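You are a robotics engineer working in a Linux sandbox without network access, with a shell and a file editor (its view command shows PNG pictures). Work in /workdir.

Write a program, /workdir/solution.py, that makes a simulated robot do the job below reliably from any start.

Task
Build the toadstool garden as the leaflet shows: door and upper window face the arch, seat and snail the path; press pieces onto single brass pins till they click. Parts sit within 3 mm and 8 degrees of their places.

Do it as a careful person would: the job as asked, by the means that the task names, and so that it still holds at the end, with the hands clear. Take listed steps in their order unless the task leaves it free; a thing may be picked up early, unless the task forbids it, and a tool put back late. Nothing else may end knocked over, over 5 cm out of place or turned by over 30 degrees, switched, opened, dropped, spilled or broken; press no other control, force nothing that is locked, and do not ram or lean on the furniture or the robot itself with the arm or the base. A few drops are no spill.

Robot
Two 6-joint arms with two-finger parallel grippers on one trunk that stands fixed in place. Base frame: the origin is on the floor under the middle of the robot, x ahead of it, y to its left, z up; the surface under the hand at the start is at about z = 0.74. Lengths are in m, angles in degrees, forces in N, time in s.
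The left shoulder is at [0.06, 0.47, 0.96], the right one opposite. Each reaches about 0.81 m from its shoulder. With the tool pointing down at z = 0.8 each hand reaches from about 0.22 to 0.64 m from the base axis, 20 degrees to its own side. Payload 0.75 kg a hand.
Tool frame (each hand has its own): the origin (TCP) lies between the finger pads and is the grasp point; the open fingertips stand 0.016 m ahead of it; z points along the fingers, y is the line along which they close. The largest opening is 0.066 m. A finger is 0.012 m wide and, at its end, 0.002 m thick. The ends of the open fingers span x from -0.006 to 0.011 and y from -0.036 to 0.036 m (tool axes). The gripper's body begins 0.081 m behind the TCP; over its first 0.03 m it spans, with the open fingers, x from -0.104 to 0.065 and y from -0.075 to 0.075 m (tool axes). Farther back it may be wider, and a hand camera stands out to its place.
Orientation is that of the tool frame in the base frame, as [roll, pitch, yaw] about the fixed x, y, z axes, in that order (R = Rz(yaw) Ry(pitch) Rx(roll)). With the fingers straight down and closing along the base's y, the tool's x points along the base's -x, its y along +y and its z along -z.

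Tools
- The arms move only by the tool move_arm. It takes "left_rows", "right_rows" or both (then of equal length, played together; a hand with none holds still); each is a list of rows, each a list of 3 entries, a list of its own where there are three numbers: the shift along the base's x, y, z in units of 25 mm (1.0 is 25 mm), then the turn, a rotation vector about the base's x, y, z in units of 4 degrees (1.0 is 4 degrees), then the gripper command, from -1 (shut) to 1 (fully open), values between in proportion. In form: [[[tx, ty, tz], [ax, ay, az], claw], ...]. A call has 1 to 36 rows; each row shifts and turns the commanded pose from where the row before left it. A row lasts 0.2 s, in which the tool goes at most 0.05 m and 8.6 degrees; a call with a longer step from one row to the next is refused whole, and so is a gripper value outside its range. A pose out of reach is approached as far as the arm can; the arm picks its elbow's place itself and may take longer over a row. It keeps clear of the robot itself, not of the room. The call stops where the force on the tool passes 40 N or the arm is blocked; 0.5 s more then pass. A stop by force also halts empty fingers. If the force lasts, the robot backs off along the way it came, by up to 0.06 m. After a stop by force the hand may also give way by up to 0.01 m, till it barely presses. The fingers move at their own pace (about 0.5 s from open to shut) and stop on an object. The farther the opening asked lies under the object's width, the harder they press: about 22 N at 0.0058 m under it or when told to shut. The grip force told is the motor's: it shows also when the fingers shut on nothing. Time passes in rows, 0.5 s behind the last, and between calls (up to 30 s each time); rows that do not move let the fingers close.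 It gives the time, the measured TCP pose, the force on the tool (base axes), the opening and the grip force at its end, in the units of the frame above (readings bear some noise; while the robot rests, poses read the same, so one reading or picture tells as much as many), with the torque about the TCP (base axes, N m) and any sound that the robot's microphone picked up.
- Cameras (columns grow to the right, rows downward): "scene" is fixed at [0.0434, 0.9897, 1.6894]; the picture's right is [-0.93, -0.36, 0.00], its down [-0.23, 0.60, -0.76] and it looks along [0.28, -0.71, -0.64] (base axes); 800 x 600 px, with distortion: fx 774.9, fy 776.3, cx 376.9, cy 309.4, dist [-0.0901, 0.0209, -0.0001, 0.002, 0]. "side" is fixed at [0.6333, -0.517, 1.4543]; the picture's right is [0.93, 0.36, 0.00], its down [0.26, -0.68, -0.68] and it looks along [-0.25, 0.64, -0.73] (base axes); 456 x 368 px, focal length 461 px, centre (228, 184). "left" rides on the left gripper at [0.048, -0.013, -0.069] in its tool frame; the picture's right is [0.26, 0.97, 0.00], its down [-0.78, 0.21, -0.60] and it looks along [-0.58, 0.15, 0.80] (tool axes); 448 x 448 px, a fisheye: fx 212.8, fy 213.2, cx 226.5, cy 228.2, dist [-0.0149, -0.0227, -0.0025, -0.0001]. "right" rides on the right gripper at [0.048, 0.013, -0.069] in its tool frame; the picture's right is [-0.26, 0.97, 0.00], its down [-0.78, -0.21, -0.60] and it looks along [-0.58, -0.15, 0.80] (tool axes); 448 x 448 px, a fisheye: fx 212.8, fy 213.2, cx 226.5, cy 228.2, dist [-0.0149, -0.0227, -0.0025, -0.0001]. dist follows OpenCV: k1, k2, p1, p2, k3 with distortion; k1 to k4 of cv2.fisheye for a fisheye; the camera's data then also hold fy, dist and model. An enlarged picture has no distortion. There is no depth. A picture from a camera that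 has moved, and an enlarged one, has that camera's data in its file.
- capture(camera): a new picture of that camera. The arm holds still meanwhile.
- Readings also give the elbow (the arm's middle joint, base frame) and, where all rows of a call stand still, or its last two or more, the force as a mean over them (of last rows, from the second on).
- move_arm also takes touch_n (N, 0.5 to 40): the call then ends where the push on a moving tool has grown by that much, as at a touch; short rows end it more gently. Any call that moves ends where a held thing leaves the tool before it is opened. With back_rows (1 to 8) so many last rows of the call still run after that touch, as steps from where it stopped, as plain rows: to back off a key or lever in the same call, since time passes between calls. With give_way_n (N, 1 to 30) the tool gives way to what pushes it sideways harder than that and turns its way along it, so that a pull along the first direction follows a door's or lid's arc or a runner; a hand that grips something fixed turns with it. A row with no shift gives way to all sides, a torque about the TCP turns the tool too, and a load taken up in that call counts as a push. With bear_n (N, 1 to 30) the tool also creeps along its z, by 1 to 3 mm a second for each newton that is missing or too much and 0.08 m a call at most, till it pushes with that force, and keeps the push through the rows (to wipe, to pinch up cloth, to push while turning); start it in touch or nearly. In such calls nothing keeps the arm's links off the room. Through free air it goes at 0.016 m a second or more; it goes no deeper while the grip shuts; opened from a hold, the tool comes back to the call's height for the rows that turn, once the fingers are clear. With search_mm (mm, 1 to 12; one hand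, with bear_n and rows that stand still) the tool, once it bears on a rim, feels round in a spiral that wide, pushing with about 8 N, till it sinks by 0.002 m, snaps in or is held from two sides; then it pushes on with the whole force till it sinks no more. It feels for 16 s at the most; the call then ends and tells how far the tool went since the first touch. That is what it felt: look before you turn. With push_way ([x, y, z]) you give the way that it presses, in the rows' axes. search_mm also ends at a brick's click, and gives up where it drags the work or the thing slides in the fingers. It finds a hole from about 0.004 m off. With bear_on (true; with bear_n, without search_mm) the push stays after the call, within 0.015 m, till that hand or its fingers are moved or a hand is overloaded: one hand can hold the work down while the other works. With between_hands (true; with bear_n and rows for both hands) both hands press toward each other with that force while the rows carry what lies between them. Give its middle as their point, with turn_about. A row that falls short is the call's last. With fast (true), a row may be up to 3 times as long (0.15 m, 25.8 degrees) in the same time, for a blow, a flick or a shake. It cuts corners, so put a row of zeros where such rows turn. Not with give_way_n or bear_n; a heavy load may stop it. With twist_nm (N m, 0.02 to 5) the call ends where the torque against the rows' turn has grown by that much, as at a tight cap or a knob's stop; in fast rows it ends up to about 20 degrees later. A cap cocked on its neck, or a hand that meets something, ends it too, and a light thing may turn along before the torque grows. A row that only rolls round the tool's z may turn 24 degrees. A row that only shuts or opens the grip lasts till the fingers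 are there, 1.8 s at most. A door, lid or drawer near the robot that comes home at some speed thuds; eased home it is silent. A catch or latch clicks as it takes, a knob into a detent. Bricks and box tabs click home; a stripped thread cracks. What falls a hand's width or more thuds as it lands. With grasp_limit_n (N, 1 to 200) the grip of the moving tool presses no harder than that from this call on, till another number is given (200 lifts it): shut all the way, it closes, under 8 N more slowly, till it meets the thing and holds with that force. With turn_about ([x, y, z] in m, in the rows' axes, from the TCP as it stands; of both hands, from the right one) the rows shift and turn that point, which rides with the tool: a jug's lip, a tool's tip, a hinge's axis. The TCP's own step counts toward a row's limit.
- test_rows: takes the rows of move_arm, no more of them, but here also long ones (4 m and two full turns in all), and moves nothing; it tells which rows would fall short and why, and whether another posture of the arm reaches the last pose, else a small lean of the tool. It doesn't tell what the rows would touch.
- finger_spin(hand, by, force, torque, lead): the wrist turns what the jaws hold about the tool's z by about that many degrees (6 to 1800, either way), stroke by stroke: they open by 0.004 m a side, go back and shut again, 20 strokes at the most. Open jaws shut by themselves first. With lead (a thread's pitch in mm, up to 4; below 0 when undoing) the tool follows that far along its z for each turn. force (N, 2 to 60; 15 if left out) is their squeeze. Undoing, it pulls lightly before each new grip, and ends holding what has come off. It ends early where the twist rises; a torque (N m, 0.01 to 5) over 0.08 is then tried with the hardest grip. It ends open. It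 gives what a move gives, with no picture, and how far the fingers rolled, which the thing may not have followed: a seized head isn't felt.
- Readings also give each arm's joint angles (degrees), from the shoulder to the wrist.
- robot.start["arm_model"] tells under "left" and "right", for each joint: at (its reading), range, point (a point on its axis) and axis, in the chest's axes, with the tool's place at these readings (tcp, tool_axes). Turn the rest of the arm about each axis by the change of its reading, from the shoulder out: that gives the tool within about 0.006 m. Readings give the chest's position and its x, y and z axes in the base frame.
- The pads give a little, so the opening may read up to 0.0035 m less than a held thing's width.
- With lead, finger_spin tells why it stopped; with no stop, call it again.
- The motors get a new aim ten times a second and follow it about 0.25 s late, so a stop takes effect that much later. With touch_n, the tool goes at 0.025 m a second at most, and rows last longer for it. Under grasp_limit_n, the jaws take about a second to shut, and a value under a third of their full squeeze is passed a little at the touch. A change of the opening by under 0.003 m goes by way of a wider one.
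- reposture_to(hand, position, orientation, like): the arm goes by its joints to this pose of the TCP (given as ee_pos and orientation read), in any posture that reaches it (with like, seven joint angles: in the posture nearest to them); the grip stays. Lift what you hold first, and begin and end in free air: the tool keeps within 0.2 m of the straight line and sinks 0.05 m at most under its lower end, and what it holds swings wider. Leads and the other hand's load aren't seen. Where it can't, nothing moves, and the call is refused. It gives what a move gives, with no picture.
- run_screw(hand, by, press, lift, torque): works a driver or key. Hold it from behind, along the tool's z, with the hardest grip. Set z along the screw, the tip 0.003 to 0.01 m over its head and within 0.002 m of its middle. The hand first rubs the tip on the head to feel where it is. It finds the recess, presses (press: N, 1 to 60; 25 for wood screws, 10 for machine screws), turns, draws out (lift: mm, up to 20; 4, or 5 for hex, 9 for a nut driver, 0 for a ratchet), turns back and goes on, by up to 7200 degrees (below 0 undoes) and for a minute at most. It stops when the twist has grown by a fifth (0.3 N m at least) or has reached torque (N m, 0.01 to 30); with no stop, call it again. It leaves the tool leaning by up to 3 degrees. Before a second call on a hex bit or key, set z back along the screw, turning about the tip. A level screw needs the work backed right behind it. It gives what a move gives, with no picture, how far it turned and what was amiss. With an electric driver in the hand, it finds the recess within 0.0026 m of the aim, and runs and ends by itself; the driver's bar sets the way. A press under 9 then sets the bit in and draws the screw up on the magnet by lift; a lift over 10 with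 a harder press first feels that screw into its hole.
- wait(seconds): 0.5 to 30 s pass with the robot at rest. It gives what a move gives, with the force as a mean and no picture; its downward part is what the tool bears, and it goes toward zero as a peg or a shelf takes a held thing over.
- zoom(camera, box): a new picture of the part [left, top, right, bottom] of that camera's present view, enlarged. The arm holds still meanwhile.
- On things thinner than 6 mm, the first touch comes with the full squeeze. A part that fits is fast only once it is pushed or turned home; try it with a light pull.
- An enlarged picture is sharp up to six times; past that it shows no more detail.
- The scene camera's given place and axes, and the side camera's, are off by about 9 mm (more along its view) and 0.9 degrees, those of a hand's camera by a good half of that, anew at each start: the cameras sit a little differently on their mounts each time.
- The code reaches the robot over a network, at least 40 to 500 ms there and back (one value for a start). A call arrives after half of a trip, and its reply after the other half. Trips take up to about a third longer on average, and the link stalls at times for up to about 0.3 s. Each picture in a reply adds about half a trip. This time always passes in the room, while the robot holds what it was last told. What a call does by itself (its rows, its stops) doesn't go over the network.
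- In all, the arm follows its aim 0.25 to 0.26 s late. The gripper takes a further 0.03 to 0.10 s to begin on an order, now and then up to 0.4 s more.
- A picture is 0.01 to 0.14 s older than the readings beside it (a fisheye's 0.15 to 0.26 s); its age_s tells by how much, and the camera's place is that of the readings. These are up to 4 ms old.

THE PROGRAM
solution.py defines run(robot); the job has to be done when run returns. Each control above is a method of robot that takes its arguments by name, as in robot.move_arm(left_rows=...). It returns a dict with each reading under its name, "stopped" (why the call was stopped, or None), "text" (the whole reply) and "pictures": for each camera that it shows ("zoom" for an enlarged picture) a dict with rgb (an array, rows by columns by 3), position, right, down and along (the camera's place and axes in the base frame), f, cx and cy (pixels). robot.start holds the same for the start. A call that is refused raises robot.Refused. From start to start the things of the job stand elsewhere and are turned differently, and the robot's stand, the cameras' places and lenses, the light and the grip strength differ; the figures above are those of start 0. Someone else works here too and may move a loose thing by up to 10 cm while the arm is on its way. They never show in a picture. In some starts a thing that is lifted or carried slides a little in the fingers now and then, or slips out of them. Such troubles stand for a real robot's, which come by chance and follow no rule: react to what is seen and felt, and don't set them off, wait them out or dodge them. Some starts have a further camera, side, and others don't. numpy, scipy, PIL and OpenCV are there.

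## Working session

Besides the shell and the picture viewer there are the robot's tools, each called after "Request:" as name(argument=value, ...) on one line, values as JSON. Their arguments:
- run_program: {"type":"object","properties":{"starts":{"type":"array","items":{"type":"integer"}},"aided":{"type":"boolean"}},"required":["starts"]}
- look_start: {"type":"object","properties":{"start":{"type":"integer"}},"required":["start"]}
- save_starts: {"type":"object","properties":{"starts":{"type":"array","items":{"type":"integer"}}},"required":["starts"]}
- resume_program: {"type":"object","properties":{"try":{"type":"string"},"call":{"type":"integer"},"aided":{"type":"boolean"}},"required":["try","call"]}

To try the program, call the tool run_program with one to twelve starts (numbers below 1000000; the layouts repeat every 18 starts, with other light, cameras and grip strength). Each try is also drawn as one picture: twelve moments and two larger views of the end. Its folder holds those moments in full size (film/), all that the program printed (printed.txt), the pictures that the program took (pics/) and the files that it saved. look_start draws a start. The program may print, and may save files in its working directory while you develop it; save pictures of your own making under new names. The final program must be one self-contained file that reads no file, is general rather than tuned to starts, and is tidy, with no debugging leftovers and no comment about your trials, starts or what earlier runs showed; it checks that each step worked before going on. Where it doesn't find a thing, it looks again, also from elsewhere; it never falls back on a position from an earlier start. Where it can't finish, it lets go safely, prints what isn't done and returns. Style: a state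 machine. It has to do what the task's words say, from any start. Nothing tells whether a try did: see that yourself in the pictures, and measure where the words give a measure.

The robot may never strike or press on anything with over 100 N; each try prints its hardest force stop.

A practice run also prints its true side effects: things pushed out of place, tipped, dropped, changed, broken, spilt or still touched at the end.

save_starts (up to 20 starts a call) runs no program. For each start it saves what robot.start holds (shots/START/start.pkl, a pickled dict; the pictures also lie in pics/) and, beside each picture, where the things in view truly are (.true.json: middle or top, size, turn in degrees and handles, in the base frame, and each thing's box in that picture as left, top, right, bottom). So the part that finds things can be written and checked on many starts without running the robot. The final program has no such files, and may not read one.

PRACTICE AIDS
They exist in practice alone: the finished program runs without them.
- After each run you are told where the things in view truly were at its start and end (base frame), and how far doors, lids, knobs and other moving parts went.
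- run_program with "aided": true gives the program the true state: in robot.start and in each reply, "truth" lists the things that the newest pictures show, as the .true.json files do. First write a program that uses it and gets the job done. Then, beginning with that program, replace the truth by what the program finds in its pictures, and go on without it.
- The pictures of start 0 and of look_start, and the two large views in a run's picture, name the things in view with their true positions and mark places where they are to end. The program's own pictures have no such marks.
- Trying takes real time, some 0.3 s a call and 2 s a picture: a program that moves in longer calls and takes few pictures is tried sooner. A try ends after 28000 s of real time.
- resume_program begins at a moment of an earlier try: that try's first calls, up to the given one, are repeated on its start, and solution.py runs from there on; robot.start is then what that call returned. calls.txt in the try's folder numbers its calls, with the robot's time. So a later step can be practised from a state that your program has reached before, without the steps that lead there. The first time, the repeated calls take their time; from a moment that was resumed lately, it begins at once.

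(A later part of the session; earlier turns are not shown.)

```bash
cd /workdir && cat src/e_vision.py src/f_lawn.py
```

```text
# ---------------------------------------------------------------- pictures

def colour_space(rgb):
    red, green, blue = np.moveaxis(np.log(np.asarray(rgb, np.float32) + 12), -1, 0)
    return np.stack([(red - green) / 0.06, (blue - green) / 0.07, (red + green + blue) / 0.5], -1)


def likeness_tables():
    """For each colour, how much every RGB value looks like it, from 0 to 1."""
    levels = np.arange(64) * 4 + 2
    values = colour_space(np.stack(np.meshgrid(levels, levels, levels, indexing="ij"), -1).reshape(-1, 3))
    tables = {}
    for name, shades in COLOURS.items():
        shades = colour_space(shades)
        nearest = np.inf
        for dark, light in zip(shades, shades[1:]):
            span = light - dark
            along = np.clip((values - dark) @ span / (span @ span), 0, 1)
            nearest = np.minimum(nearest, ((values - dark - along[:, None] * span) ** 2).sum(1))
        leeway = 4 + 0.06 * np.sum(shades[-1, :2] ** 2)
        tables[name] = (1 / (1 + (nearest / leeway) ** 2)).astype(np.float32)
    return tables


LIKENESS = likeness_tables()


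def colour_index(rgb):
    level = np.clip(rgb, 0, 255).astype(np.int32) // 4
    return level[..., 0] * 4096 + level[..., 1] * 64 + level[..., 2]


def greenish(rgb):
    red, green, blue = np.moveaxis(rgb, -1, 0)
    return (green > 1.14 * red + 2) & (green < 1.7 * red) & (green > 1.4 * blue + 2)


class Picture:
    """A picture without distortion, its camera's pose and what stands in the way."""

    def __init__(self, data, place, gain=1.0, hand=()):
        self.rgb = cv2.GaussianBlur((data["rgb"] * gain).astype(np.float32), (0, 0), 0.6)
        self.size = np.array(self.rgb.shape[1::-1])
        self.focal, self.centre = data["f"], np.array([data["cx"], data["cy"]])
        self.place = place
        self.hand = list(hand)

    def project(self, points):
        seen = apply(inv(self.place), points)
        return seen[..., :2] / np.maximum(seen[..., 2:], MM) * self.focal + self.centre

    def rays(self, pixels):
        flat = (np.asarray(pixels, float) - self.centre) / self.focal
        return np.concatenate([flat, np.ones_like(flat[..., :1])], -1) @ self.place[:3, :3].T

    def onto_level(self, pixels, height):
        rays, eye = self.rays(pixels), self.place[:3, 3]
        return eye + rays * (height - eye[2]) / np.minimum(rays[..., 2:], -0.05)

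    def holds(self, pixels, margin=3):
        return ((pixels > margin) & (pixels < self.size - 1 - margin)).all(-1)

    def colours_at(self, pixels):
        pixels = pixels.astype(np.float32)
        return cv2.remap(self.rgb, pixels[..., 0], pixels[..., 1], cv2.INTER_LINEAR,
                         borderMode=cv2.BORDER_REPLICATE)

    def index(self):
        return colour_index(self.rgb)

    def likeness(self, colour):
        return LIKENESS[colour][self.index]

    def homography(self, plane, cell):
        """The map to pixels from square cells on a frame's x-y plane."""
        lens = np.array([[self.focal, 0, self.centre[0]], [0, self.focal, self.centre[1]], [0, 0, 1]])
        return lens @ (inv(self.place) @ plane)[:3, [0, 1, 3]] * (cell, cell, 1)

    def open_view(self):
        return ~self.cover(self.hand, self.place, 4)

    def shows(self, point, margin=3):
        pixel = self.project(point)
        return bool(self.holds(pixel, margin) and self.open_view[int(pixel[1]), int(pixel[0])])

    def cover(self, solids, place, margin):
        """Mask of the pixels that the solids cover."""
        mask = np.zeros(self.size[::-1], np.uint8)
        for solid in solids:
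            pixels = np.clip(self.project(apply(place, solid.points)), -9999, 9999)
            cv2.fillConvexPoly(mask, cv2.convexHull(pixels.round().astype(np.int32)), 1)
        return cv2.dilate(mask, np.ones((2 * margin + 1,) * 2)) > 0

    def slopes(self, points, pivot):
        """Change of the points' pixels with a shift and a turn about the pivot."""
        axes = self.place[:3, :3]
        seen = (points - self.place[:3, 3]) @ axes
        shift = (axes.T[:2] - seen[:, :2, None] / seen[:, 2:, None] * axes[:, 2]) * self.focal / seen[:, 2:, None]
        return np.concatenate([shift, np.cross((points - pivot)[:, None], shift)], -1)


@dataclass
class Outline:
    points: np.ndarray      # in the shape's frame
    pixels: np.ndarray
    normals: np.ndarray
    colours: np.ndarray


def trace(picture, shape, place, others=(), spacing=3.0):
    """The visible borders of a shape's colours; others are (shape, place) pairs that may hide them."""
    samples, frames = [], []
    for solid in shape:
        pixels = picture.project(apply(place, solid.points))
        frames.append((solid, place, pixels, True))
        corner = cv2.convexHull(pixels.astype(np.float32), returnPoints=False).ravel()
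        after = np.roll(corner, -1)
        sides = pixels[after] - pixels[corner]
        lengths = norm(sides, axis=1) + 1e-9
        ends = np.cumsum(lengths)
        at = np.arange(0.5, ends[-1], max(spacing, ends[-1] / 400))
        k = np.searchsorted(ends, at)
        share = ((ends[k] - at) / lengths[k])[:, None]
        samples.append((solid.points[corner[k]] * share + solid.points[after[k]] * (1 - share),
                        sides[k][:, ::-1] * (1, -1) / lengths[k, None], np.full(len(k), solid.colour)))
    for solids, where in [*others, (picture.hand, picture.place)]:
        frames += [(solid, where, picture.project(apply(where, solid.points)), False) for solid in solids]
    points, normals, colours = (np.concatenate(column) for column in zip(*samples))
    world = apply(place, points)
    pixels = picture.project(world)
    depth = apply(inv(picture.place), world)[:, 2]
    keep = picture.holds(pixels) & (depth > 0.02)
    beside = pixels + 1.5 * normals
    rays = picture.rays(beside)
    for solid, where, spread, own in frames:
        near = np.flatnonzero(keep & ((beside > spread.min(0)) & (beside < spread.max(0))).all(1))
        if len(near):
            entry = solid.entry(apply(inv(where), picture.place[:3, 3]), rays[near] @ where[:3, :3])
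            merged = own & (colours[near] == solid.colour) & np.isfinite(entry)
            keep[near[merged | (entry < depth[near] - 1.2 * MM)]] = False
    return Outline(points[keep], pixels[keep], normals[keep], colours[keep])


def find_edges(picture, outline, span):
    """Offsets along the normals to the likeliest edge of the right colour, and its worth from 0 to 1."""
    steps = np.arange(-span - 2.5, span + 2.6, 0.5)
    strip = picture.colours_at(outline.pixels[:, None] + outline.normals[:, None] * steps[:, None])
    index = colour_index(strip)
    like = np.zeros(index.shape, np.float32)
    for colour in np.unique(outline.colours):
        rows = outline.colours == colour
        like[rows] = LIKENESS[colour][index[rows]]
    change = norm(strip[:, 6:-4] - strip[:, 4:-6], axis=2)
    before, after = norm(strip[:, 5:-5] - strip[:, 3:-7], axis=2), norm(strip[:, 7:-3] - strip[:, 5:-5], axis=2)
    inside, outside = np.maximum(like[:, :-10], like[:, 2:-8]), like[:, 10:]
    contrast = ((strip[:, 9:-1] - strip[:, 1:-9]) ** 2).sum(2)
    worth = ((change >= before) & (change >= after)) * contrast / (contrast + 250) * inside * (1 - 0.8 * outside)
    worth *= change / (change.max(1, keepdims=True) * 0.3 + change * 0.7 + 1e-6)
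    best = np.argmax(worth * np.exp(-(steps[5:-5] / span) ** 2), 1)
    pick = np.arange(len(best)), best
    bend = before[pick] + after[pick] - 2 * change[pick] - 1e-6
    return steps[5:-5][best] + 0.5 * np.clip((before[pick] - after[pick]) / (2 * bend), -1, 1), worth[pick]


UPRIGHT = np.array([50 * MM, 50 * MM, 1.0 * MM, 0.01 * DEG, 0.01 * DEG, 60 * DEG])
FREE = np.array([50 * MM] * 3 + [30 * DEG] * 3)


@dataclass
class Fit:
    place: np.ndarray
    support: float = 0.0    # share of the outline that lies on fitting edges
    length: int = 0         # number of outline points in view
    certainty: np.ndarray = None


def fit_shape(pictures, shape, place, freedom, spans=(6, 4, 2, 2), others=(), prior=None):
    """Moves the shape till its outline lies on the pictures' edges.

    freedom holds the standard deviations about the prior pose, or a whole covariance matrix.
    """
    prior = place if prior is None else prior
    stiffness = np.linalg.inv(freedom) if freedom.ndim == 2 else np.diag(freedom ** -2.0)
    fit = Fit(place)
    for span in spans:
        found = []
        for picture in pictures:
            outline = trace(picture, shape, fit.place, others)
            if len(outline.points):
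                slopes = picture.slopes(apply(fit.place, outline.points), fit.place[:3, 3])
                found.append((np.einsum("ni,nij->nj", outline.normals, slopes), *find_edges(picture, outline, span)))
        if not found:
            return Fit(fit.place)
        slopes, offsets, worth = (np.concatenate(column) for column in zip(*found))
        step = np.zeros(6)
        for width in (span / 2, span / 3, span / 4, span / 4):
            weights = worth / (width ** 2 + (offsets - slopes @ step) ** 2) / 3
            certainty = slopes.T @ (slopes * weights[:, None])
            step = np.linalg.solve(certainty + stiffness,
                                   slopes.T @ (weights * offsets) + stiffness @ gap(fit.place, prior))
        support = np.mean((np.abs(offsets - slopes @ step) < 1.2) * np.minimum(worth / 0.25, 1))
        fit = Fit(nudged(fit.place, step), support, len(worth), certainty)
    return fit


# ---------------------------------------------------------------- the lawn as a ruler

def green_patches(picture, height):
    """Rough poses of the base: the green patches of about its size, the largest first."""
    green = cv2.morphologyEx(greenish(picture.rgb).astype(np.uint8), cv2.MORPH_OPEN, np.ones((3, 3)))
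    borders = cv2.findContours(green, cv2.RETR_EXTERNAL, cv2.CHAIN_APPROX_SIMPLE)[0]
    for border in sorted(borders, key=cv2.contourArea, reverse=True)[:3]:
        flat = picture.onto_level(border[:, 0], height)[:, :2]
        middle, sides, angle = cv2.minAreaRect(flat.astype(np.float32))
        if 0.06 < min(sides) and 0.12 < max(sides) < 0.4:
            yield upright(*middle, height, (angle if sides[0] > sides[1] else angle + 90) * DEG)


class Lawn:
    """A map of the grass, made from one picture of the whole base."""

    CELL = 0.35 * MM

    def __init__(self, picture, base):
        self.texture, self.mask = self.flatten(picture, base)[:2]
        self.keypoints = self.describe(self.texture, self.mask)

    def spots(self, cells, border=0.0):
        flat = np.asarray(cells, float) * self.CELL - LAWN_SIZE / 2 - border
        return np.c_[flat, np.zeros(len(flat))]

    def flatten(self, picture, base, border=0.0):
        """The grain of the grass seen from straight above, and where there is grass."""
        size = ((LAWN_SIZE + 2 * border) / self.CELL).astype(int)
        warp = picture.homography(base @ pose(self.spots([(0, 0)], border)[0]), self.CELL)
        flat = cv2.warpPerspective(picture.rgb, warp, tuple(size), flags=cv2.WARP_INVERSE_MAP | cv2.INTER_CUBIC)
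        mask = cv2.morphologyEx(greenish(flat).astype(np.uint8), cv2.MORPH_CLOSE, np.ones((3, 3)))
        mask = cv2.erode(mask, np.ones((5, 5))).astype(np.float32)
        grain = cv2.GaussianBlur(np.log(np.maximum(flat[..., 0] + flat[..., 1], 0) + 8), (0, 0), 1.0)
        shade = cv2.GaussianBlur(grain * mask, (0, 0), 7) / (cv2.GaussianBlur(mask, (0, 0), 7) + 1e-3)
        return (grain - shade) * mask, mask, warp

    @staticmethod
    def describe(texture, mask):
        grey = np.clip(128 + 600 * texture, 0, 255).astype(np.uint8)
        keypoints, descriptors = cv2.SIFT_create(2500, contrastThreshold=0.02).detectAndCompute(grey, mask.astype(np.uint8))
        return np.float32([keypoint.pt for keypoint in keypoints]), descriptors

    def match_keypoints(self, picture, base):
        texture, mask, warp = self.flatten(picture, base, 0.06)
        cells, descriptors = self.describe(texture, mask)
        if len(cells) < 12:
            return None
        pairs = np.array([(best.queryIdx, best.trainIdx)
                          for best, second in cv2.BFMatcher().knnMatch(descriptors, self.keypoints[1], 2)
                          if best.distance < 0.8 * second.distance])
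        if len(pairs) < 12:
            return None
        here, there = cells[pairs[:, 0]], self.keypoints[0][pairs[:, 1]]
        agree = cv2.findHomography(here, there, cv2.RANSAC, 3)[1].ravel() > 0
        if agree.sum() < 12:
            return None
        return self.spots(there[agree]), cv2.perspectiveTransform(here[None, agree], warp)[0]

    def match_patches(self, picture, base, span):
        texture, mask, warp = self.flatten(picture, base)
        half, edge = 12, 12 + span
        usable = np.minimum(cv2.blur(mask, (2 * half,) * 2), cv2.blur(self.mask, (2 * half,) * 2)) > 0.9
        here, there = [], []
        for y, x in np.argwhere(usable[edge:-edge:20, edge:-edge:20]) * 20 + edge:
            scores = cv2.matchTemplate(self.texture[y - edge:y + edge + 1, x - edge:x + edge + 1],
                                       texture[y - half:y + half + 1, x - half:x + half + 1], cv2.TM_CCOEFF_NORMED)
            _, peak, _, (i, j) = cv2.minMaxLoc(scores)
            if peak > 0.6 and 0 < i < 2 * span and 0 < j < 2 * span:
                low, high = scores[[j, j - 1], [i - 1, i]], scores[[j, j + 1], [i + 1, i]]
                here.append((x, y))
                there.append((x + i - span, y + j - span) + (low - high) / (2 * (low + high - 2 * peak) - 1e-9))
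        if len(here) < 12:
            return None
        return self.spots(there), cv2.perspectiveTransform(np.float64([here]), warp)[0]

    @staticmethod
    def solve(picture, base, matches, freedom):
        """The base's pose that puts the matched spots on their pixels, and how many agree with it."""
        spots, pixels = matches
        pivot = pose(spots.mean(0))
        place = prior = base @ pivot
        for width in (30, 10, 3, 1, 0.5, 0.3, 0.3):
            world = apply(place, spots - pivot[:3, 3])
            misses = pixels - picture.project(world)
            weights = np.repeat(1 / (width ** 2 + (misses ** 2).sum(1)), 2)
            slopes = picture.slopes(world, place[:3, 3]).reshape(-1, 6)
            place = nudged(place, np.linalg.solve(slopes.T @ (slopes * weights[:, None]) + np.diag(freedom ** -2.0),
                                                  slopes.T @ (weights * misses.ravel()) + gap(place, prior) / freedom ** 2))
        return place @ inv(pivot), np.sum(norm(misses, axis=1) < 1)

    def locate(self, picture, base, freedom=FREE):
        """Pose of the base as this picture shows it, or None."""
        for rough in (False, True):
            if rough:
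                matches = self.match_keypoints(picture, base)
                if matches is None:
                    return None
                base = self.solve(picture, base, matches, FREE)[0]
            place = base
            for span in (10, 4):
                matches = self.match_patches(picture, place, span)
                if matches is None:
                    break
                place, agreeing = self.solve(picture, place, matches, freedom)
                if agreeing < max(10, 0.6 * len(matches[0])):
                    break
            else:
                return place
        return None
```

```bash
cd /workdir && cat src/g_arm.py src/h_find.py
```

```text
# ---------------------------------------------------------------- the arms

JOINT_LOW = np.array([-120, -60, 2, -100, 8, -168]) * DEG
JOINT_HIGH = np.array([120, 68, 150, 100, 122, 168]) * DEG
LONGEST_REACH = 0.59
JOINT_PLAY = np.array([0.29, 0.74, 0.5, 0.14, 0.14, 0.2]) * DEG    # friction lets a command lead its joint by this
JOINT_STIFFNESS = np.array([45, 255, 230, 10, 37, 10])             # N m per radian
DROOP_PER_METRE = np.array([0, 2.3, 2.4, 0, 0, 0]) * DEG
FULL_OPENING = 66 * MM
TRIAL_SHIFTS = box(*[np.linspace(-1, 1, 13)] * 3)

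# A finger's sections: (z, inner y, outer y, least x, greatest x) in the tool's frame, shut.
FINGER = [(16, 0, 1.5, -0.8, 9.3), (-33, 3, 24, -23, 24.5), (-42, 3.5, 26, -27, 29), (-72, 5, 26, -20, 20)]


def finger_points(opening):
    """Corners of both fingers in the tool's frame, in millimetres."""
    finger = np.vstack([box((left, right), (inner, outer), (z,)) for z, inner, outer, left, right in FINGER])
    finger[:, 1] += opening / MM / 2
    return finger, finger * (1, -1, 1)


def claw_for(opening):
    return 2 * opening / FULL_OPENING - 1


class Arm:
    """One arm with its camera. Poses are true poses; root, offsets and mount turn readings into them."""

    def __init__(self, robot, side):
        self.robot, self.side = robot, side
        self.sign = 1 if side == "left" else -1
        model = robot.start["arm_model"][side]
        points = np.array(model["point"])
        upper = points[3] - points[1]
        self.shoulder = points[1] + robot.start["chest position"]
        self.upper, self.fore = norm(upper), norm(points[5] - points[3])
        self.hand = norm(model["tcp"] - points[5])
        self.crook = math.atan2(norm(upper[:2]), upper[2]) - model["at"][1] * DEG
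        self.offsets, self.root = np.zeros(6), np.eye(4)
        self.take(robot.start)
        self.lens = robot.start["pictures"][side]
        axes = np.array([self.lens[name] for name in ("right", "down", "along")]).T
        self.mount = inv(self.read_pose) @ pose(self.lens["position"], Rotation.from_matrix(axes).as_matrix())
        self.told_mount = self.mount
        self.gain = np.ones(3)
        self.aim = self.read_pose
        self.lead = np.zeros(6)
        self.claw = 1.0
        self.clicked = False

    # ---- kinematics

    def frames(self, joints):
        """The tool's pose, and each joint's axis and a point on it."""
        waist = rot((0, 0, joints[0]))
        slope = joints[1] + self.crook
        elbow = self.shoulder + waist @ (math.sin(slope), 0, math.cos(slope)) * self.upper
        fore = waist @ rot((0, joints[1] + joints[2] - math.pi / 2, 0)) @ rot((joints[3], 0, 0))
        wrist = elbow + fore[:, 0] * self.fore
        hand = fore @ rot((0, joints[4], 0)) @ rot((joints[5], 0, 0)) @ rot((0, math.pi / 2, 0))
        axes = np.array([(0, 0, 1), waist[:, 1], waist[:, 1], fore[:, 0], fore[:, 1], hand[:, 2]])
        points = np.array([self.shoulder, self.shoulder, elbow, wrist, wrist, wrist])
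        return pose(wrist + hand[:, 2] * self.hand, hand), axes, points

    def forward(self, joints):
        return self.root @ self.frames(joints)[0]

    def inverse(self, tool):
        return self.solve(inv(self.root) @ tool)

    def solve(self, tool):
        x, y, z = tool[:3, 3] - tool[:3, 2] * self.hand - self.shoulder
        out = math.hypot(x, y)
        cosine = min((out ** 2 + z ** 2 - self.upper ** 2 - self.fore ** 2) / (2 * self.upper * self.fore), 1)
        bend = math.acos(cosine)
        waist, elbow = math.atan2(y, x), bend + self.crook
        shoulder = math.atan2(out, z) - math.atan2(self.fore * math.sin(bend), self.upper + self.fore * cosine) - self.crook
        fore = rot((0, 0, waist)) @ rot((0, shoulder + elbow - math.pi / 2, 0))
        wrist = fore.T @ tool[:3, :3] @ rot((0, -math.pi / 2, 0))
        return np.array([waist, shoulder, elbow, math.atan2(wrist[1, 0], -wrist[2, 0]),
                         math.acos(np.clip(wrist[0, 0], -1, 1)), math.atan2(wrist[0, 1], wrist[0, 2])])

    def stretch(self, tool):
        return norm(tool[:3, 3] - tool[:3, 2] * self.hand - self.shoulder)

    def reaches(self, tool):
        if self.stretch(tool) > LONGEST_REACH:
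            return False
        joints = self.inverse(tool)
        return bool(((joints > JOINT_LOW) & (joints < JOINT_HIGH)).all())

    def bearing(self, point):
        return math.atan2(point[1] - self.shoulder[1], point[0] - self.shoulder[0])

    def take(self, reply):
        self.reply = reply
        turn = Rotation.from_euler("xyz", reply[self.side + "_orientation"], degrees=True).as_matrix()
        self.read_pose = pose(reply[self.side + "_ee_pos"], turn)
        self.opening = reply[self.side + "_opening"]
        told = np.delete(reply[self.side + "_joint angles"], 2) * DEG * np.where([1, 0, 0, 1, 0, 1], -self.sign, 1)
        self.read_joints = told + np.clip(self.solve(self.read_pose) - told, -0.05 * DEG, 0.05 * DEG)

    @property
    def joints(self):
        return self.read_joints + self.offsets

    @property
    def tool(self):
        return self.forward(self.joints)

    # ---- motion

    def command_for(self, joints, lead):
        """The angles to command so that the joints stop at the given angles."""
        tool, axes, points = self.frames(joints)
        levers = -np.cross(axes, tool[:3, 3] - 0.12 * tool[:3, 2] - points)[:, 2]
        return joints - self.offsets - DROOP_PER_METRE * levers + lead

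    def play(self, commands, **options):
        """Runs through commanded poses."""
        rows = []
        for command in commands:
            step = gap(self.aim, command).round(7)
            count = int(max(norm(step[:3]) / 0.048, norm(step[3:]) / (8.4 * DEG))) + 1
            step /= count
            rows += [[(step[:3] / 0.025).tolist(), (step[3:] / (4 * DEG)).tolist(), float(self.claw)]] * count
            self.aim = command
        for first in range(0, len(rows), 36):
            self.take(self.robot.move_arm(**{self.side + "_rows": rows[first:first + 36]}, **options))
            self.clicked |= "heard: snap" in self.reply["text"]
            heard(self.reply)  # DEV
            if self.reply["stopped"]:
                self.forget_aim()
                raise Trouble("the arm was stopped: " + self.reply["stopped"])

    def forget_aim(self):
        """Reckons the commanded pose from the readings, after the robot has changed it by itself."""
        self.lead = np.zeros(6)
        self.aim = self.frames(self.command_for(self.joints, self.lead))[0]

    def follow(self, path, trimmed=False):
        """Moves through joint angles, taking up each joint's play where it turns round.

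        A trimmed move also makes up for what the joints miss their aim by now.
        """
        trim = (self.solve(self.aim) - self.command_for(self.joints, self.lead)) * trimmed
        commands, before = [], self.joints
        for joints in path + path[-1:]:
            self.lead = np.clip(self.lead + (joints - before) * JOINT_PLAY / (0.1 * DEG), -JOINT_PLAY, JOINT_PLAY)
            commands.append(self.frames(self.command_for(joints, self.lead) + trim)[0])
            before = joints
        self.play(commands)

    def slide(self, tool, stride=10 * MM):
        """A short and straight move."""
        self.follow(self.line(self.tool, tool, stride), trimmed=True)

    def slopes(self, point):
        """How a point of the tool's frame shifts, and how the tool turns, with each joint."""
        tool, axes, pivots = self.frames(self.joints)
        return np.c_[np.cross(axes, apply(tool, point) - pivots), axes]

    def urge(self, command, touching):
        """Changes the commanded pose a little and notes how far each command then leads its joint."""
        change, before = self.solve(command) - self.solve(self.aim), self.joints
        self.play([command])
        moved = self.joints - before
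        self.lead = self.lead + change - moved
        if not touching:
            driven = (moved * change > 0) & (np.minimum(np.abs(moved), np.abs(change)) > 0.1 * DEG)
            self.lead += 0.7 * driven * (np.sign(moved) * JOINT_PLAY - self.lead)
            self.lead = np.clip(self.lead, -JOINT_PLAY, JOINT_PLAY)

    def miss(self, tool, point):
        return apply(tool, point) - apply(self.tool, point)

    def steer(self, tool, point, touching=False):
        """Brings a point of the tool's frame to where it is in this pose, above all sideways.

        Rows that turn the tool scatter, so this is a pure shift, chosen with the joints' play in mind.
        """
        slopes = self.slopes(point)
        per_shift = np.linalg.inv(slopes)[:3]
        wanted = np.r_[self.miss(tool, point), gap(self.tool, tool)[3:]]
        leeway = np.array([0.22 * MM, 0.22 * MM, 0.6 * MM, 1.0 * DEG, 1.0 * DEG, 1.0 * DEG])
        best = wanted[:3]
        for spread in np.array([12, 4, 1.2, 0.3]) * MM:
            shifts = best + spread * TRIAL_SHIFTS
            leads = self.lead + shifts @ per_shift
            slack = np.clip(leads, -JOINT_PLAY, JOINT_PLAY)
            costs = ((((leads - slack) @ slopes - wanted) / leeway) ** 2).sum(1)
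            costs += (((slack - self.lead) / (0.7 * DEG)) ** 2).sum(1)
            best = shifts[costs.argmin()]
        self.urge(pose(best) @ self.aim, touching)
        log('    steer', wanted[:3] / MM, best / MM, '->', self.miss(tool, point) / MM, gap(self.tool, tool)[3:] / DEG)  # DEV

    def descend(self, tool, point, tolerance):
        """Comes down to a pose in short steps, and hardly at all while the point is off to a side."""
        for _ in range(20):
            miss = self.miss(tool, point)
            aside, height = norm(miss[:2]), -miss[2]
            if aside < tolerance and height < MM:
                return True
            stride = 2 * MM if aside > tolerance + height / 6 else min(height / 2 + MM, 10 * MM)
            self.steer(raised(tool, max(height - stride, 0)), point)
        return False

    def press(self, point, force):
        """Bears straight down at a point of the tool's frame."""
        torques = -force * self.slopes(point)[:, 2]
        lead = torques / JOINT_STIFFNESS + JOINT_PLAY * np.tanh(torques / 0.05)
        self.urge(self.frames(self.solve(self.aim) + lead - self.lead)[0], touching=True)

    def set_fingers(self, opening):
        self.claw = claw_for(opening)
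        self.play([self.aim])

    def within_reach(self, tool):
        """The pose, drawn towards the shoulder as far as it is out of reach."""
        wrist = tool[:3, 3] - tool[:3, 2] * self.hand - self.shoulder
        out = norm(wrist[:2])
        excess = max(0.0, out - math.sqrt((LONGEST_REACH + 4 * MM) ** 2 - wrist[2] ** 2))
        return pose(-wrist * (1, 1, 0) * excess / out) @ tool

    def line(self, start, end, stride):
        step = gap(start, end)
        count = int(max(norm(step[:3]), 0.25 * norm(step[3:])) / stride) + 1
        return [self.inverse(self.within_reach(nudged(start, step * k / count))) for k in range(1, count + 1)]

    def swing(self, start, end):
        count = int(np.max(np.abs(end - start) / (np.array([4, 4, 6, 8, 8, 8]) * DEG))) + 1
        return list(np.linspace(start, end, count + 1)[1:])

    def reposture(self, tool):
        """Goes to a pose in free air, and so makes the commanded pose known again."""
        self.lead = np.zeros(6)
        self.aim = self.frames(self.command_for(self.inverse(tool), self.lead))[0]
        self.take(self.robot.reposture_to(
            hand=self.side, position=self.aim[:3, 3].tolist(),
            orientation=Rotation.from_matrix(self.aim[:3, :3]).as_euler("xyz", degrees=True).tolist()))

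    def travel(self, goal, room, load=(), opening=None):
        """Goes straight up, across above everything on the way, and straight down; the fingers move up there."""
        points = np.vstack([hand_points(width)[::3] for width in {self.opening, opening or self.opening}] + list(load))
        start = self.tool
        level = min(start[2, 3], goal[2, 3])
        for _ in range(6):
            def lifted(tool):
                return self.within_reach(raised(tool, max(0.0, level - tool[2, 3])))
            ends = [self.inverse(lifted(tool)) for tool in (start, goal)]
            across = [lifted(self.forward(joints)) for joints in [ends[0]] + self.swing(*ends)]
            needs = [room.lift_needed(apply(tool, points)) + tool[2, 3] for tool in across]
            short = [need for need, tool in zip(needs, across) if need > tool[2, 3] + MM]
            if not short:
                break
            level = max(short)
        rise, path = self.line(start, across[0], 0.025), [self.inverse(tool) for tool in across + across[-1:]]
        if opening is not None and claw_for(opening) != self.claw:
            self.follow(rise)
            self.claw, rise = claw_for(opening), []
        self.follow(rise + path + self.line(across[-1], goal, 0.02))

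    # ---- camera

    def snap(self, point, half_angle):
        """An enlarged picture about the direction of a point."""
        camera = self.tool @ self.mount
        x, y, z = apply(inv(camera), point)
        off = math.hypot(x, y) + 1e-9
        middle = np.array([x, y]) / off * min(math.atan2(off, z), 62 * DEG - 1.2 * half_angle) * self.lens["f"]
        middle += self.lens["cx"], self.lens["cy"]
        half = half_angle * self.lens["f"]
        reply = self.robot.zoom(camera=self.side, box=np.r_[middle - half, middle + half].round().astype(int).tolist())
        hand = [Solid("black", apply(inv(self.mount), points * MM) / MM) for points in finger_points(self.opening)]
        keep_shot(self, reply)  # DEV
        return Picture(reply["pictures"]["zoom"], camera, self.gain, hand)

    def viewpoint(self, point, distance, heading, slant, dip=14 * DEG):
        """The tool pose that shows a point from this distance and direction, dip above the picture's middle."""
        camera = hand_axes(heading, slant + dip) @ rot((0, 0, math.pi / 2))
        sight = hand_axes(heading, slant)[:, 2]
        return pose(point - distance * sight, camera) @ inv(self.mount)


def calibrate(sightings, base):
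    """Fits the arms' errors to (arm, joint readings, camera pose on the base) triples.

    Returns the base's pose and how badly the sightings fit, where 1 is usual.
    """
    arms = list(dict.fromkeys(arm for arm, _, _ in sightings))
    per_arm = np.r_[np.array([1.5, 0.7, 0.7, 3, 2, 3]) * DEG, [4 * MM] * 3, [0.4 * DEG] * 3,
                    np.array([2.5, 2.5, 1.5]) * MM, np.array([0.4, 0.4, 0.01]) * DEG]
    spread = np.r_[50 * MM, 50 * MM, 1.5 * MM, 20 * DEG, np.tile(per_arm, len(arms))]
    noise = np.array([0.25 * MM] * 3 + [0.07 * DEG] * 3)

    def unpack(values):
        values = values * spread
        place = upright(*(base[:3, 3] + values[:3]), yaw_of(base) + values[3])
        return place, {arm: (own[:6], nudged(arm.told_mount, own[6:12]),
                             nudged(pose(arm.shoulder), own[12:]) @ pose(-arm.shoulder))
                       for arm, own in zip(arms, values[4:].reshape(-1, 18))}

    def misses(values):
        place, found = unpack(values)
        errors = []
        for arm, joints, camera in sightings:
            offsets, mount, root = found[arm]
            errors.append(gap(root @ arm.frames(joints + offsets)[0] @ mount, place @ camera) / noise)
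        return np.concatenate(errors + [values])

    values = least_squares(misses, np.zeros(len(spread)), max_nfev=6).x
    solution = least_squares(misses, values, loss="soft_l1", f_scale=2, max_nfev=6)
    place, found = unpack(solution.x)
    for arm in arms:
        arm.offsets, arm.mount, arm.root = found[arm]
    return place, np.sqrt(np.mean(solution.fun ** 2))


# ---------------------------------------------------------------- finding pieces

CELL = 2 * MM
CORNER = np.array([0.1, -0.66])     # the maps of the table begin here
CELLS = (420, 660)


def on_level(picture, image, height):
    """An image of the picture's size, laid onto the table's map at some height."""
    return cv2.warpPerspective(image, picture.homography(pose((*CORNER, height)), CELL), CELLS,
                               flags=cv2.WARP_INVERSE_MAP | cv2.INTER_LINEAR)


def colour_spots(pictures, kind, height, count):
    """The places where all pictures show a patch of the kind's colour and size at this height."""
    total = views = 0
    for picture in pictures:
        in_view = picture.open_view.astype(np.float32)
        total = total + on_level(picture, picture.likeness(kind.colour) * in_view, height)
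        views = views + on_level(picture, in_view, height)
    share, size = total / (views + 0.2), min(kind.radius, 0.03) / CELL
    score = cv2.GaussianBlur(share, (0, 0), 0.3 * size) - cv2.GaussianBlur(share, (0, 0), 1.2 * size)
    rows, columns = np.nonzero((score == cv2.dilate(score, np.ones((15, 15)))) & (score > 0.04))
    best = np.argsort(-score[rows, columns])[:count]
    return CORNER + np.c_[columns[best], rows[best]] * CELL


def best_views(pictures, point, count=4):
    """The pictures that show a point, those first that have it near their middle."""
    showing = [picture for picture in pictures if picture.shows(point, 15)]
    return sorted(showing, key=lambda picture: norm(picture.project(point) - picture.size / 2))[:count]


def sweep(pictures, shape, places, radius):
    """Of these poses and all their level shifts within the radius, the one that best frames the shape's colours."""
    shifts = box(*[np.linspace(-radius, radius, 13)] * 2, (0,))
    colours = {solid.colour for solid in shape}
    maps = [{colour: cv2.blur(picture.likeness(colour), (3, 3)) for colour in colours} for picture in pictures]
    best, most = places[0], -1
    for place in places:
        scores, count = np.zeros(len(shifts)), 1
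        for picture, likeness in zip(pictures, maps):
            outline = trace(picture, shape, place, spacing=6)
            moves = picture.project(place[:3, 3] + shifts) - picture.project(place[:3, 3])
            step = outline.normals * radius / 7 * picture.focal / norm(place[:3, 3] - picture.place[:3, 3])
            count += len(step)
            for colour in np.unique(outline.colours):
                rows = outline.colours == colour
                inside, outside = (cv2.remap(likeness[colour], (pixels[rows] + moves[:, None]).astype(np.float32),
                                             None, cv2.INTER_NEAREST)
                                   for pixels in (outline.pixels - step, outline.pixels + step))
                scores += (inside * (1 - outside)).sum(1)
        if scores.max() / count > most:
            best, most = pose(shifts[scores.argmax()]) @ place, scores.max() / count
    return best


def turns_of(kind, place, stride):
    """The pose turned about the vertical into all ways that look different."""
    return [nudged(place, np.r_[0, 0, 0, 0, 0, yaw]) for yaw in np.arange(0, max(kind.period, DEG), stride)]


def examine(pictures, kind, place):
    """Fits a standing piece whose place is known roughly and whose turn is not."""
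    views = best_views(pictures, apply(place, kind.core))
    if not views:
        return Fit(place)
    if kind.radius > 16 * MM:
        place = sweep(views, kind.shape, turns_of(kind, place, 30 * DEG)[:6], kind.radius)
    place = sweep(views, kind.shape, turns_of(kind, place, 15 * DEG), 9 * MM)
    return fit_shape(views, kind.shape, place, UPRIGHT, (6, 4, 2))


def turn_by_marks(pictures, kind, place):
    """A round piece turned so that its door and windows match the pictures, and whether any was seen."""
    marks = [solid for solid in kind.shape if norm(solid.points.mean(0)[:2]) > 0.02]
    spots = skin(marks, 1.5 * MM)
    places = turns_of(kind, place, 3 * DEG)
    found, missed = np.zeros((2, len(places)))
    for picture in pictures:
        marked = np.maximum(picture.likeness("brown"), picture.likeness("pane"))
        points = np.array([apply(turned, spots) for turned in places])
        outward, sight = (points - place[:3, 3]) * (1, 1, 0), picture.place[:3, 3] - points
        facing = (outward * sight).sum(2) / norm(outward, axis=2) / norm(sight, axis=2)
        pixels = picture.project(points)
        columns, rows = np.moveaxis(np.clip(pixels, 0, picture.size - 1).astype(int), -1, 0)
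        weights = np.maximum(facing - 0.15, 0) * picture.holds(pixels) * picture.open_view[rows, columns]
        found += (weights * marked[rows, columns]).sum(1)
        missed += (weights * (1 - marked[rows, columns])).sum(1)
    best = np.argmax(found - 0.6 * missed)
    log('   marks', kind.name, found[best].round(1), missed[best].round(1), round(yaw_of(places[best]) / DEG))  # DEV
    return places[best], bool(found[best] > max(8, missed[best]))


@dataclass(eq=False)
class Piece:
    kind: Kind
    place: np.ndarray
    turn_seen: bool = True
    detours: int = 0

    @property
    def core(self):
        return apply(self.place, self.kind.core)

    def covers(self, point):
        """Whether a point lies in the piece or close above or beside it."""
        return norm(apply(self.place, self.kind.skin[::8])[:, :2] - point[:2], axis=1).min() < 5 * MM


def find_standing(pictures, kind, level, count, known):
    """Up to count pieces of a kind that stand on this level and are not among the known ones."""
    sure, doubtful = [], []
    for spot in colour_spots(pictures, kind, level + kind.core[2], 24):
        if len(sure) < count and not any(piece.covers(spot) for piece in known + sure):
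            fit = examine(pictures, kind, upright(*spot, level))
            if fit.length > 40 and not any(piece.covers(fit.place[:2, 3]) for piece in known + sure):
                if fit.support > 0.68:
                    sure.append(Piece(kind, fit.place, kind not in STOREYS))
                elif fit.support > 0.5:
                    doubtful.append(fit)
    for fit in sorted(doubtful, key=lambda fit: -fit.support):
        if len(sure) < count and not any(piece.covers(fit.place[:2, 3]) for piece in sure):
            sure.append(Piece(kind, fit.place, kind not in STOREYS))
    return sure
```

```bash
cd /workdir && cat src/i_room.py
```

```text
# ---------------------------------------------------------------- room to move

PAD = np.array([4.2, 0, 10]) * MM   # the middle of the pads in the tool's frame
FINGER_SKIN = skin([Solid("black", finger_points(0)[0])], 4 * MM)
HAND_SKIN = skin([Solid("black", box(*sides)) for sides in (
    ((-24, 24), (-75, 75), (-72, -100)),     # rail
    ((20, 65), (-32, 32), (-69, -100)),      # hand camera
    ((-110, -20), (-24, 24), (-92, -135)),   # housing on the other side
    ((-38, 38), (-35, 35), (-100, -235)))], 10 * MM)


def hand_points(opening):
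    finger = FINGER_SKIN + (0, opening / 2, 0)
    return np.vstack([finger, finger * (1, -1, 1), HAND_SKIN])


def cells_of(points):
    columns, rows = np.clip(((points[:, :2] - CORNER) / CELL).round().astype(int), 0, np.subtract(CELLS, 1)).T
    return rows, columns


def heights_of(point_sets):
    heights = np.zeros(CELLS[::-1], np.float32)
    for points in point_sets:
        np.maximum.at(heights, cells_of(points), points[:, 2].astype(np.float32))
    return cv2.morphologyEx(heights, cv2.MORPH_CLOSE, np.ones((3, 3)))


def carve_clutter(pictures, table, known):
    """Heights of all that is neither table nor one of the known (shape, place) pairs.

    Space is free where some picture looks through it onto the table or a known thing.
    """
    sights = []
    for picture in pictures:
        bare = cv2.blur(np.maximum(picture.likeness("mat"), picture.likeness("wood")), (3, 3)) > 0.65
        for shape, place in known:
            if picture.holds(picture.project(place[:3, 3]), -150):
                bare |= picture.cover(shape, place, 5)
        bare = cv2.morphologyEx(bare.astype(np.uint8), cv2.MORPH_CLOSE, np.ones((7, 7)))
        sights.append((bare + 1) * picture.open_view)
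    heights, solid = np.zeros(CELLS[::-1], np.float32), True
    for height in np.arange(0.005, 0.1, 0.01):
        seen = np.max([on_level(picture, sight, table + height) for picture, sight in zip(pictures, sights)], 0)
        solid = solid & (seen < 2)
        heights[solid] = table + height + 0.01
    return cv2.morphologyEx(heights, cv2.MORPH_OPEN, np.ones((3, 3)))


class Room:
    """The heights of all that stands on the table, grown by one margin after another."""

    def __init__(self, heights, table):
        self.table = table
        layers = [heights]
        for k in range(7):
            layers.append(cv2.dilate(layers[-1], cv2.getStructuringElement(k % 2, (3, 3))) + 0.4 * CELL)
        self.heights, self.layers = heights, np.stack(layers, -1)
        self.skyline = cv2.dilate(np.maximum(heights, np.float32(table)), np.ones((25, 25))) + 0.018

    def clearance(self, points):
        """How far the points keep from everything; below zero if they touch."""
        if points[:, 2].min() < self.table + 0.5 * MM:
            return -CELL
        return CELL * (np.sum((points[:, 2:] > self.layers[cells_of(points)]).all(0)) - 1)

    def lift_needed(self, points):
        """How much the points must rise to pass over everything near them."""
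        return np.max(self.skyline[cells_of(points)] - points[:, 2])

    def free_spots(self, radius):
        """(cost, point) of the roomiest place in each part of the table and of the lawn."""
        spots = []
        for level, cost in ((self.table, 0), (self.table + LAWN_HEIGHT, 3)):
            flat = np.abs(np.maximum(self.heights, self.table) - level) < 2 * MM
            space = cv2.distanceTransform(flat.astype(np.uint8), cv2.DIST_L2, 3) * CELL - radius
            for x, y in itertools.product(np.arange(0.28, 0.6, 0.08), np.arange(-0.32, 0.3, 0.08)):
                points = box(np.linspace(x, x + 0.075, 16), np.linspace(y, y + 0.075, 16), (level,))
                spaces = space[cells_of(points)]
                if spaces.max() > 7 * MM:
                    spots.append((cost + (12 * MM / spaces.max()) ** 2, points[spaces.argmax()]))
        return sorted(spots, key=lambda spot: spot[0])


# ---------------------------------------------------------------- choosing grasps

TILTS = (0, 10, 20, 30, 40, 46, 52)
PICK_MARGIN, DROP_MARGIN = 4.5 * MM, 2.5 * MM     # between the open fingers and the piece


class Stance:
    """A pose of the hand in a piece's frame, and how wide the piece is between the fingers."""

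    def __init__(self, kind, spot, heading, tilt):
        self.tool, self.tilt = pose(spot, hand_axes(heading, tilt)) @ pose(-PAD), tilt
        ahead, across, up = ((kind.skin[::3] - spot) @ rot((0, 0, heading))).T
        between = (up > -9 * MM) & (ahead < 11 * MM + max(0.4 - math.tan(tilt), 0) * up)
        self.span = 2 * np.abs(across[between]).max()

    def opening(self, margin):
        return min(self.span + 2 * margin, FULL_OPENING)


@dataclass(eq=False)
class Grasp:
    arm: Arm
    spot: np.ndarray
    width: float
    before: Stance      # as the fingers come down
    after: Stance       # once they have shut
    cost: float


@functools.cache
def grasps_of(kind, arms):
    grasps = []
    for grip in kind.grips:
        spot = np.multiply(grip.spot, MM)
        for heading, skew, tilt in itertools.product(grip.headings, np.arange(-grip.skew, grip.skew + 1, 12), TILTS):
            before = Stance(kind, spot, (heading + skew) * DEG, tilt * DEG)
            after = Stance(kind, spot, heading * DEG, tilt * DEG) if grip.flat else before
            cost = grip.cost + ((tilt - 10) / 25) ** 2 + (skew / 12) ** 2 * (1.5 if grip.flat else 0.7)
            grasps += [Grasp(arm, spot, grip.width * MM, before, after, cost) for arm in arms]
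    return grasps


@dataclass
class Move:
    """One way to pick a piece up and put it down."""
    cost: float = math.inf
    grasp: Grasp = None
    place: np.ndarray = None
    piece: Piece = None
    slot: Slot = None


def cheapest(moves):
    return min(moves, key=lambda move: move.cost, default=Move())


class Planner:
    """Rates ways to move one piece by how easily the arms reach and how much room the hand has."""

    def __init__(self, room, arms, piece):
        self.room, self.piece, self.known = room, piece, {}
        self.grasps = grasps_of(piece.kind, arms)
        self.picks = self.picks_at(piece.place, self.grasps)

    def rate(self, arm, stance, place, margin):
        tool, opening = place @ stance.tool, stance.opening(margin)
        key = arm, round(opening, 3), (tool.round(4) + 0.0).tobytes()
            self.known[key] = self.rate_pose(arm, tool, opening)

    def rate_pose(self, arm, tool, opening):
        stretch = max(arm.stretch(tool), arm.stretch(raised(tool, 0.03)))
        if stretch > LONGEST_REACH or not arm.reaches(tool):
            return math.inf
        clearance = self.room.clearance(apply(tool, hand_points(opening)))
        if clearance < 0:
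            return math.inf
        joints = arm.inverse(tool)
        return (((0.01 - min(clearance, 0.01)) / 0.004) ** 2 + (max(stretch - 0.54, 0) / 0.035) ** 2
                + (max(30 * DEG - joints[4], 0) / (10 * DEG)) ** 2 + (joints[5] / (150 * DEG)) ** 2)

    def picks_at(self, place, grasps):
        """The grasps that can pick the piece up from this place, best first."""
        moves = [Move(grasp.cost + self.rate(grasp.arm, grasp.before, place, PICK_MARGIN), grasp) for grasp in grasps]
        return sorted((move for move in moves if move.cost < math.inf), key=lambda move: move.cost)

    def drop(self, grasp, places, cost=0.0):
        """The best of these places to put the piece down."""
        return cheapest(Move(cost + self.rate(grasp.arm, grasp.after, place, DROP_MARGIN), grasp, place, self.piece)
                        for place in places)

    def carry(self, picks, places, limit=math.inf):
        best = Move()
        for pick in picks:
            if pick.cost < min(best.cost, limit):
                best = cheapest([best, self.drop(pick.grasp, places, pick.cost)])
        return best

    def direct(self, slot, goal):
        """The best way straight to the piece's place in the garden."""
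        return replace(self.carry(self.picks, alike(slot.kind, goal)), slot=slot)

    def distinct(self, moves):
        """The possible moves, best first; for a round piece just one for each arm and tilt."""
        chosen = {}
        for move in sorted(moves, key=lambda move: move.cost):
            if move.cost < math.inf:
                grasp = move.grasp
                chosen.setdefault(grasp if self.piece.kind.period else (grasp.arm, grasp.after.tilt), move)
        return list(chosen.values())

    def detour(self, goal=None, wanted=lambda place: True):
        """The best way to a wanted place on the table, and from there with a new grasp to the goal, if any."""
        kind, best = self.piece.kind, Move()
        firsts = self.distinct(self.picks)
        if goal is not None:
            lasts = self.distinct(self.drop(grasp, alike(kind, goal), grasp.cost) for grasp in self.grasps)
        for cost, spot in self.room.free_spots(kind.radius):
            turns = [upright(*spot, yaw * DEG) for yaw in range(0, 360, 20)]
            for places in [[place] for place in turns] if kind.period else [turns]:
                move = self.carry(firsts, list(filter(wanted, places)), best.cost - cost)
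                move.cost += cost
                if move.cost < best.cost and goal is not None:
                    move.cost += min((last.cost + self.rate(last.grasp.arm, last.grasp.before, place, PICK_MARGIN)
                                      for last in lasts if move.cost + last.cost < best.cost for place in places),
                                     default=math.inf)
                best = cheapest([best, move])
        return best


def alike(kind, place):
    """All poses in which the piece looks as it does in this one."""
    return [place @ upright(0, 0, 0, yaw) for yaw in np.arange(0, 359 * DEG, kind.period or 15 * DEG)]
```

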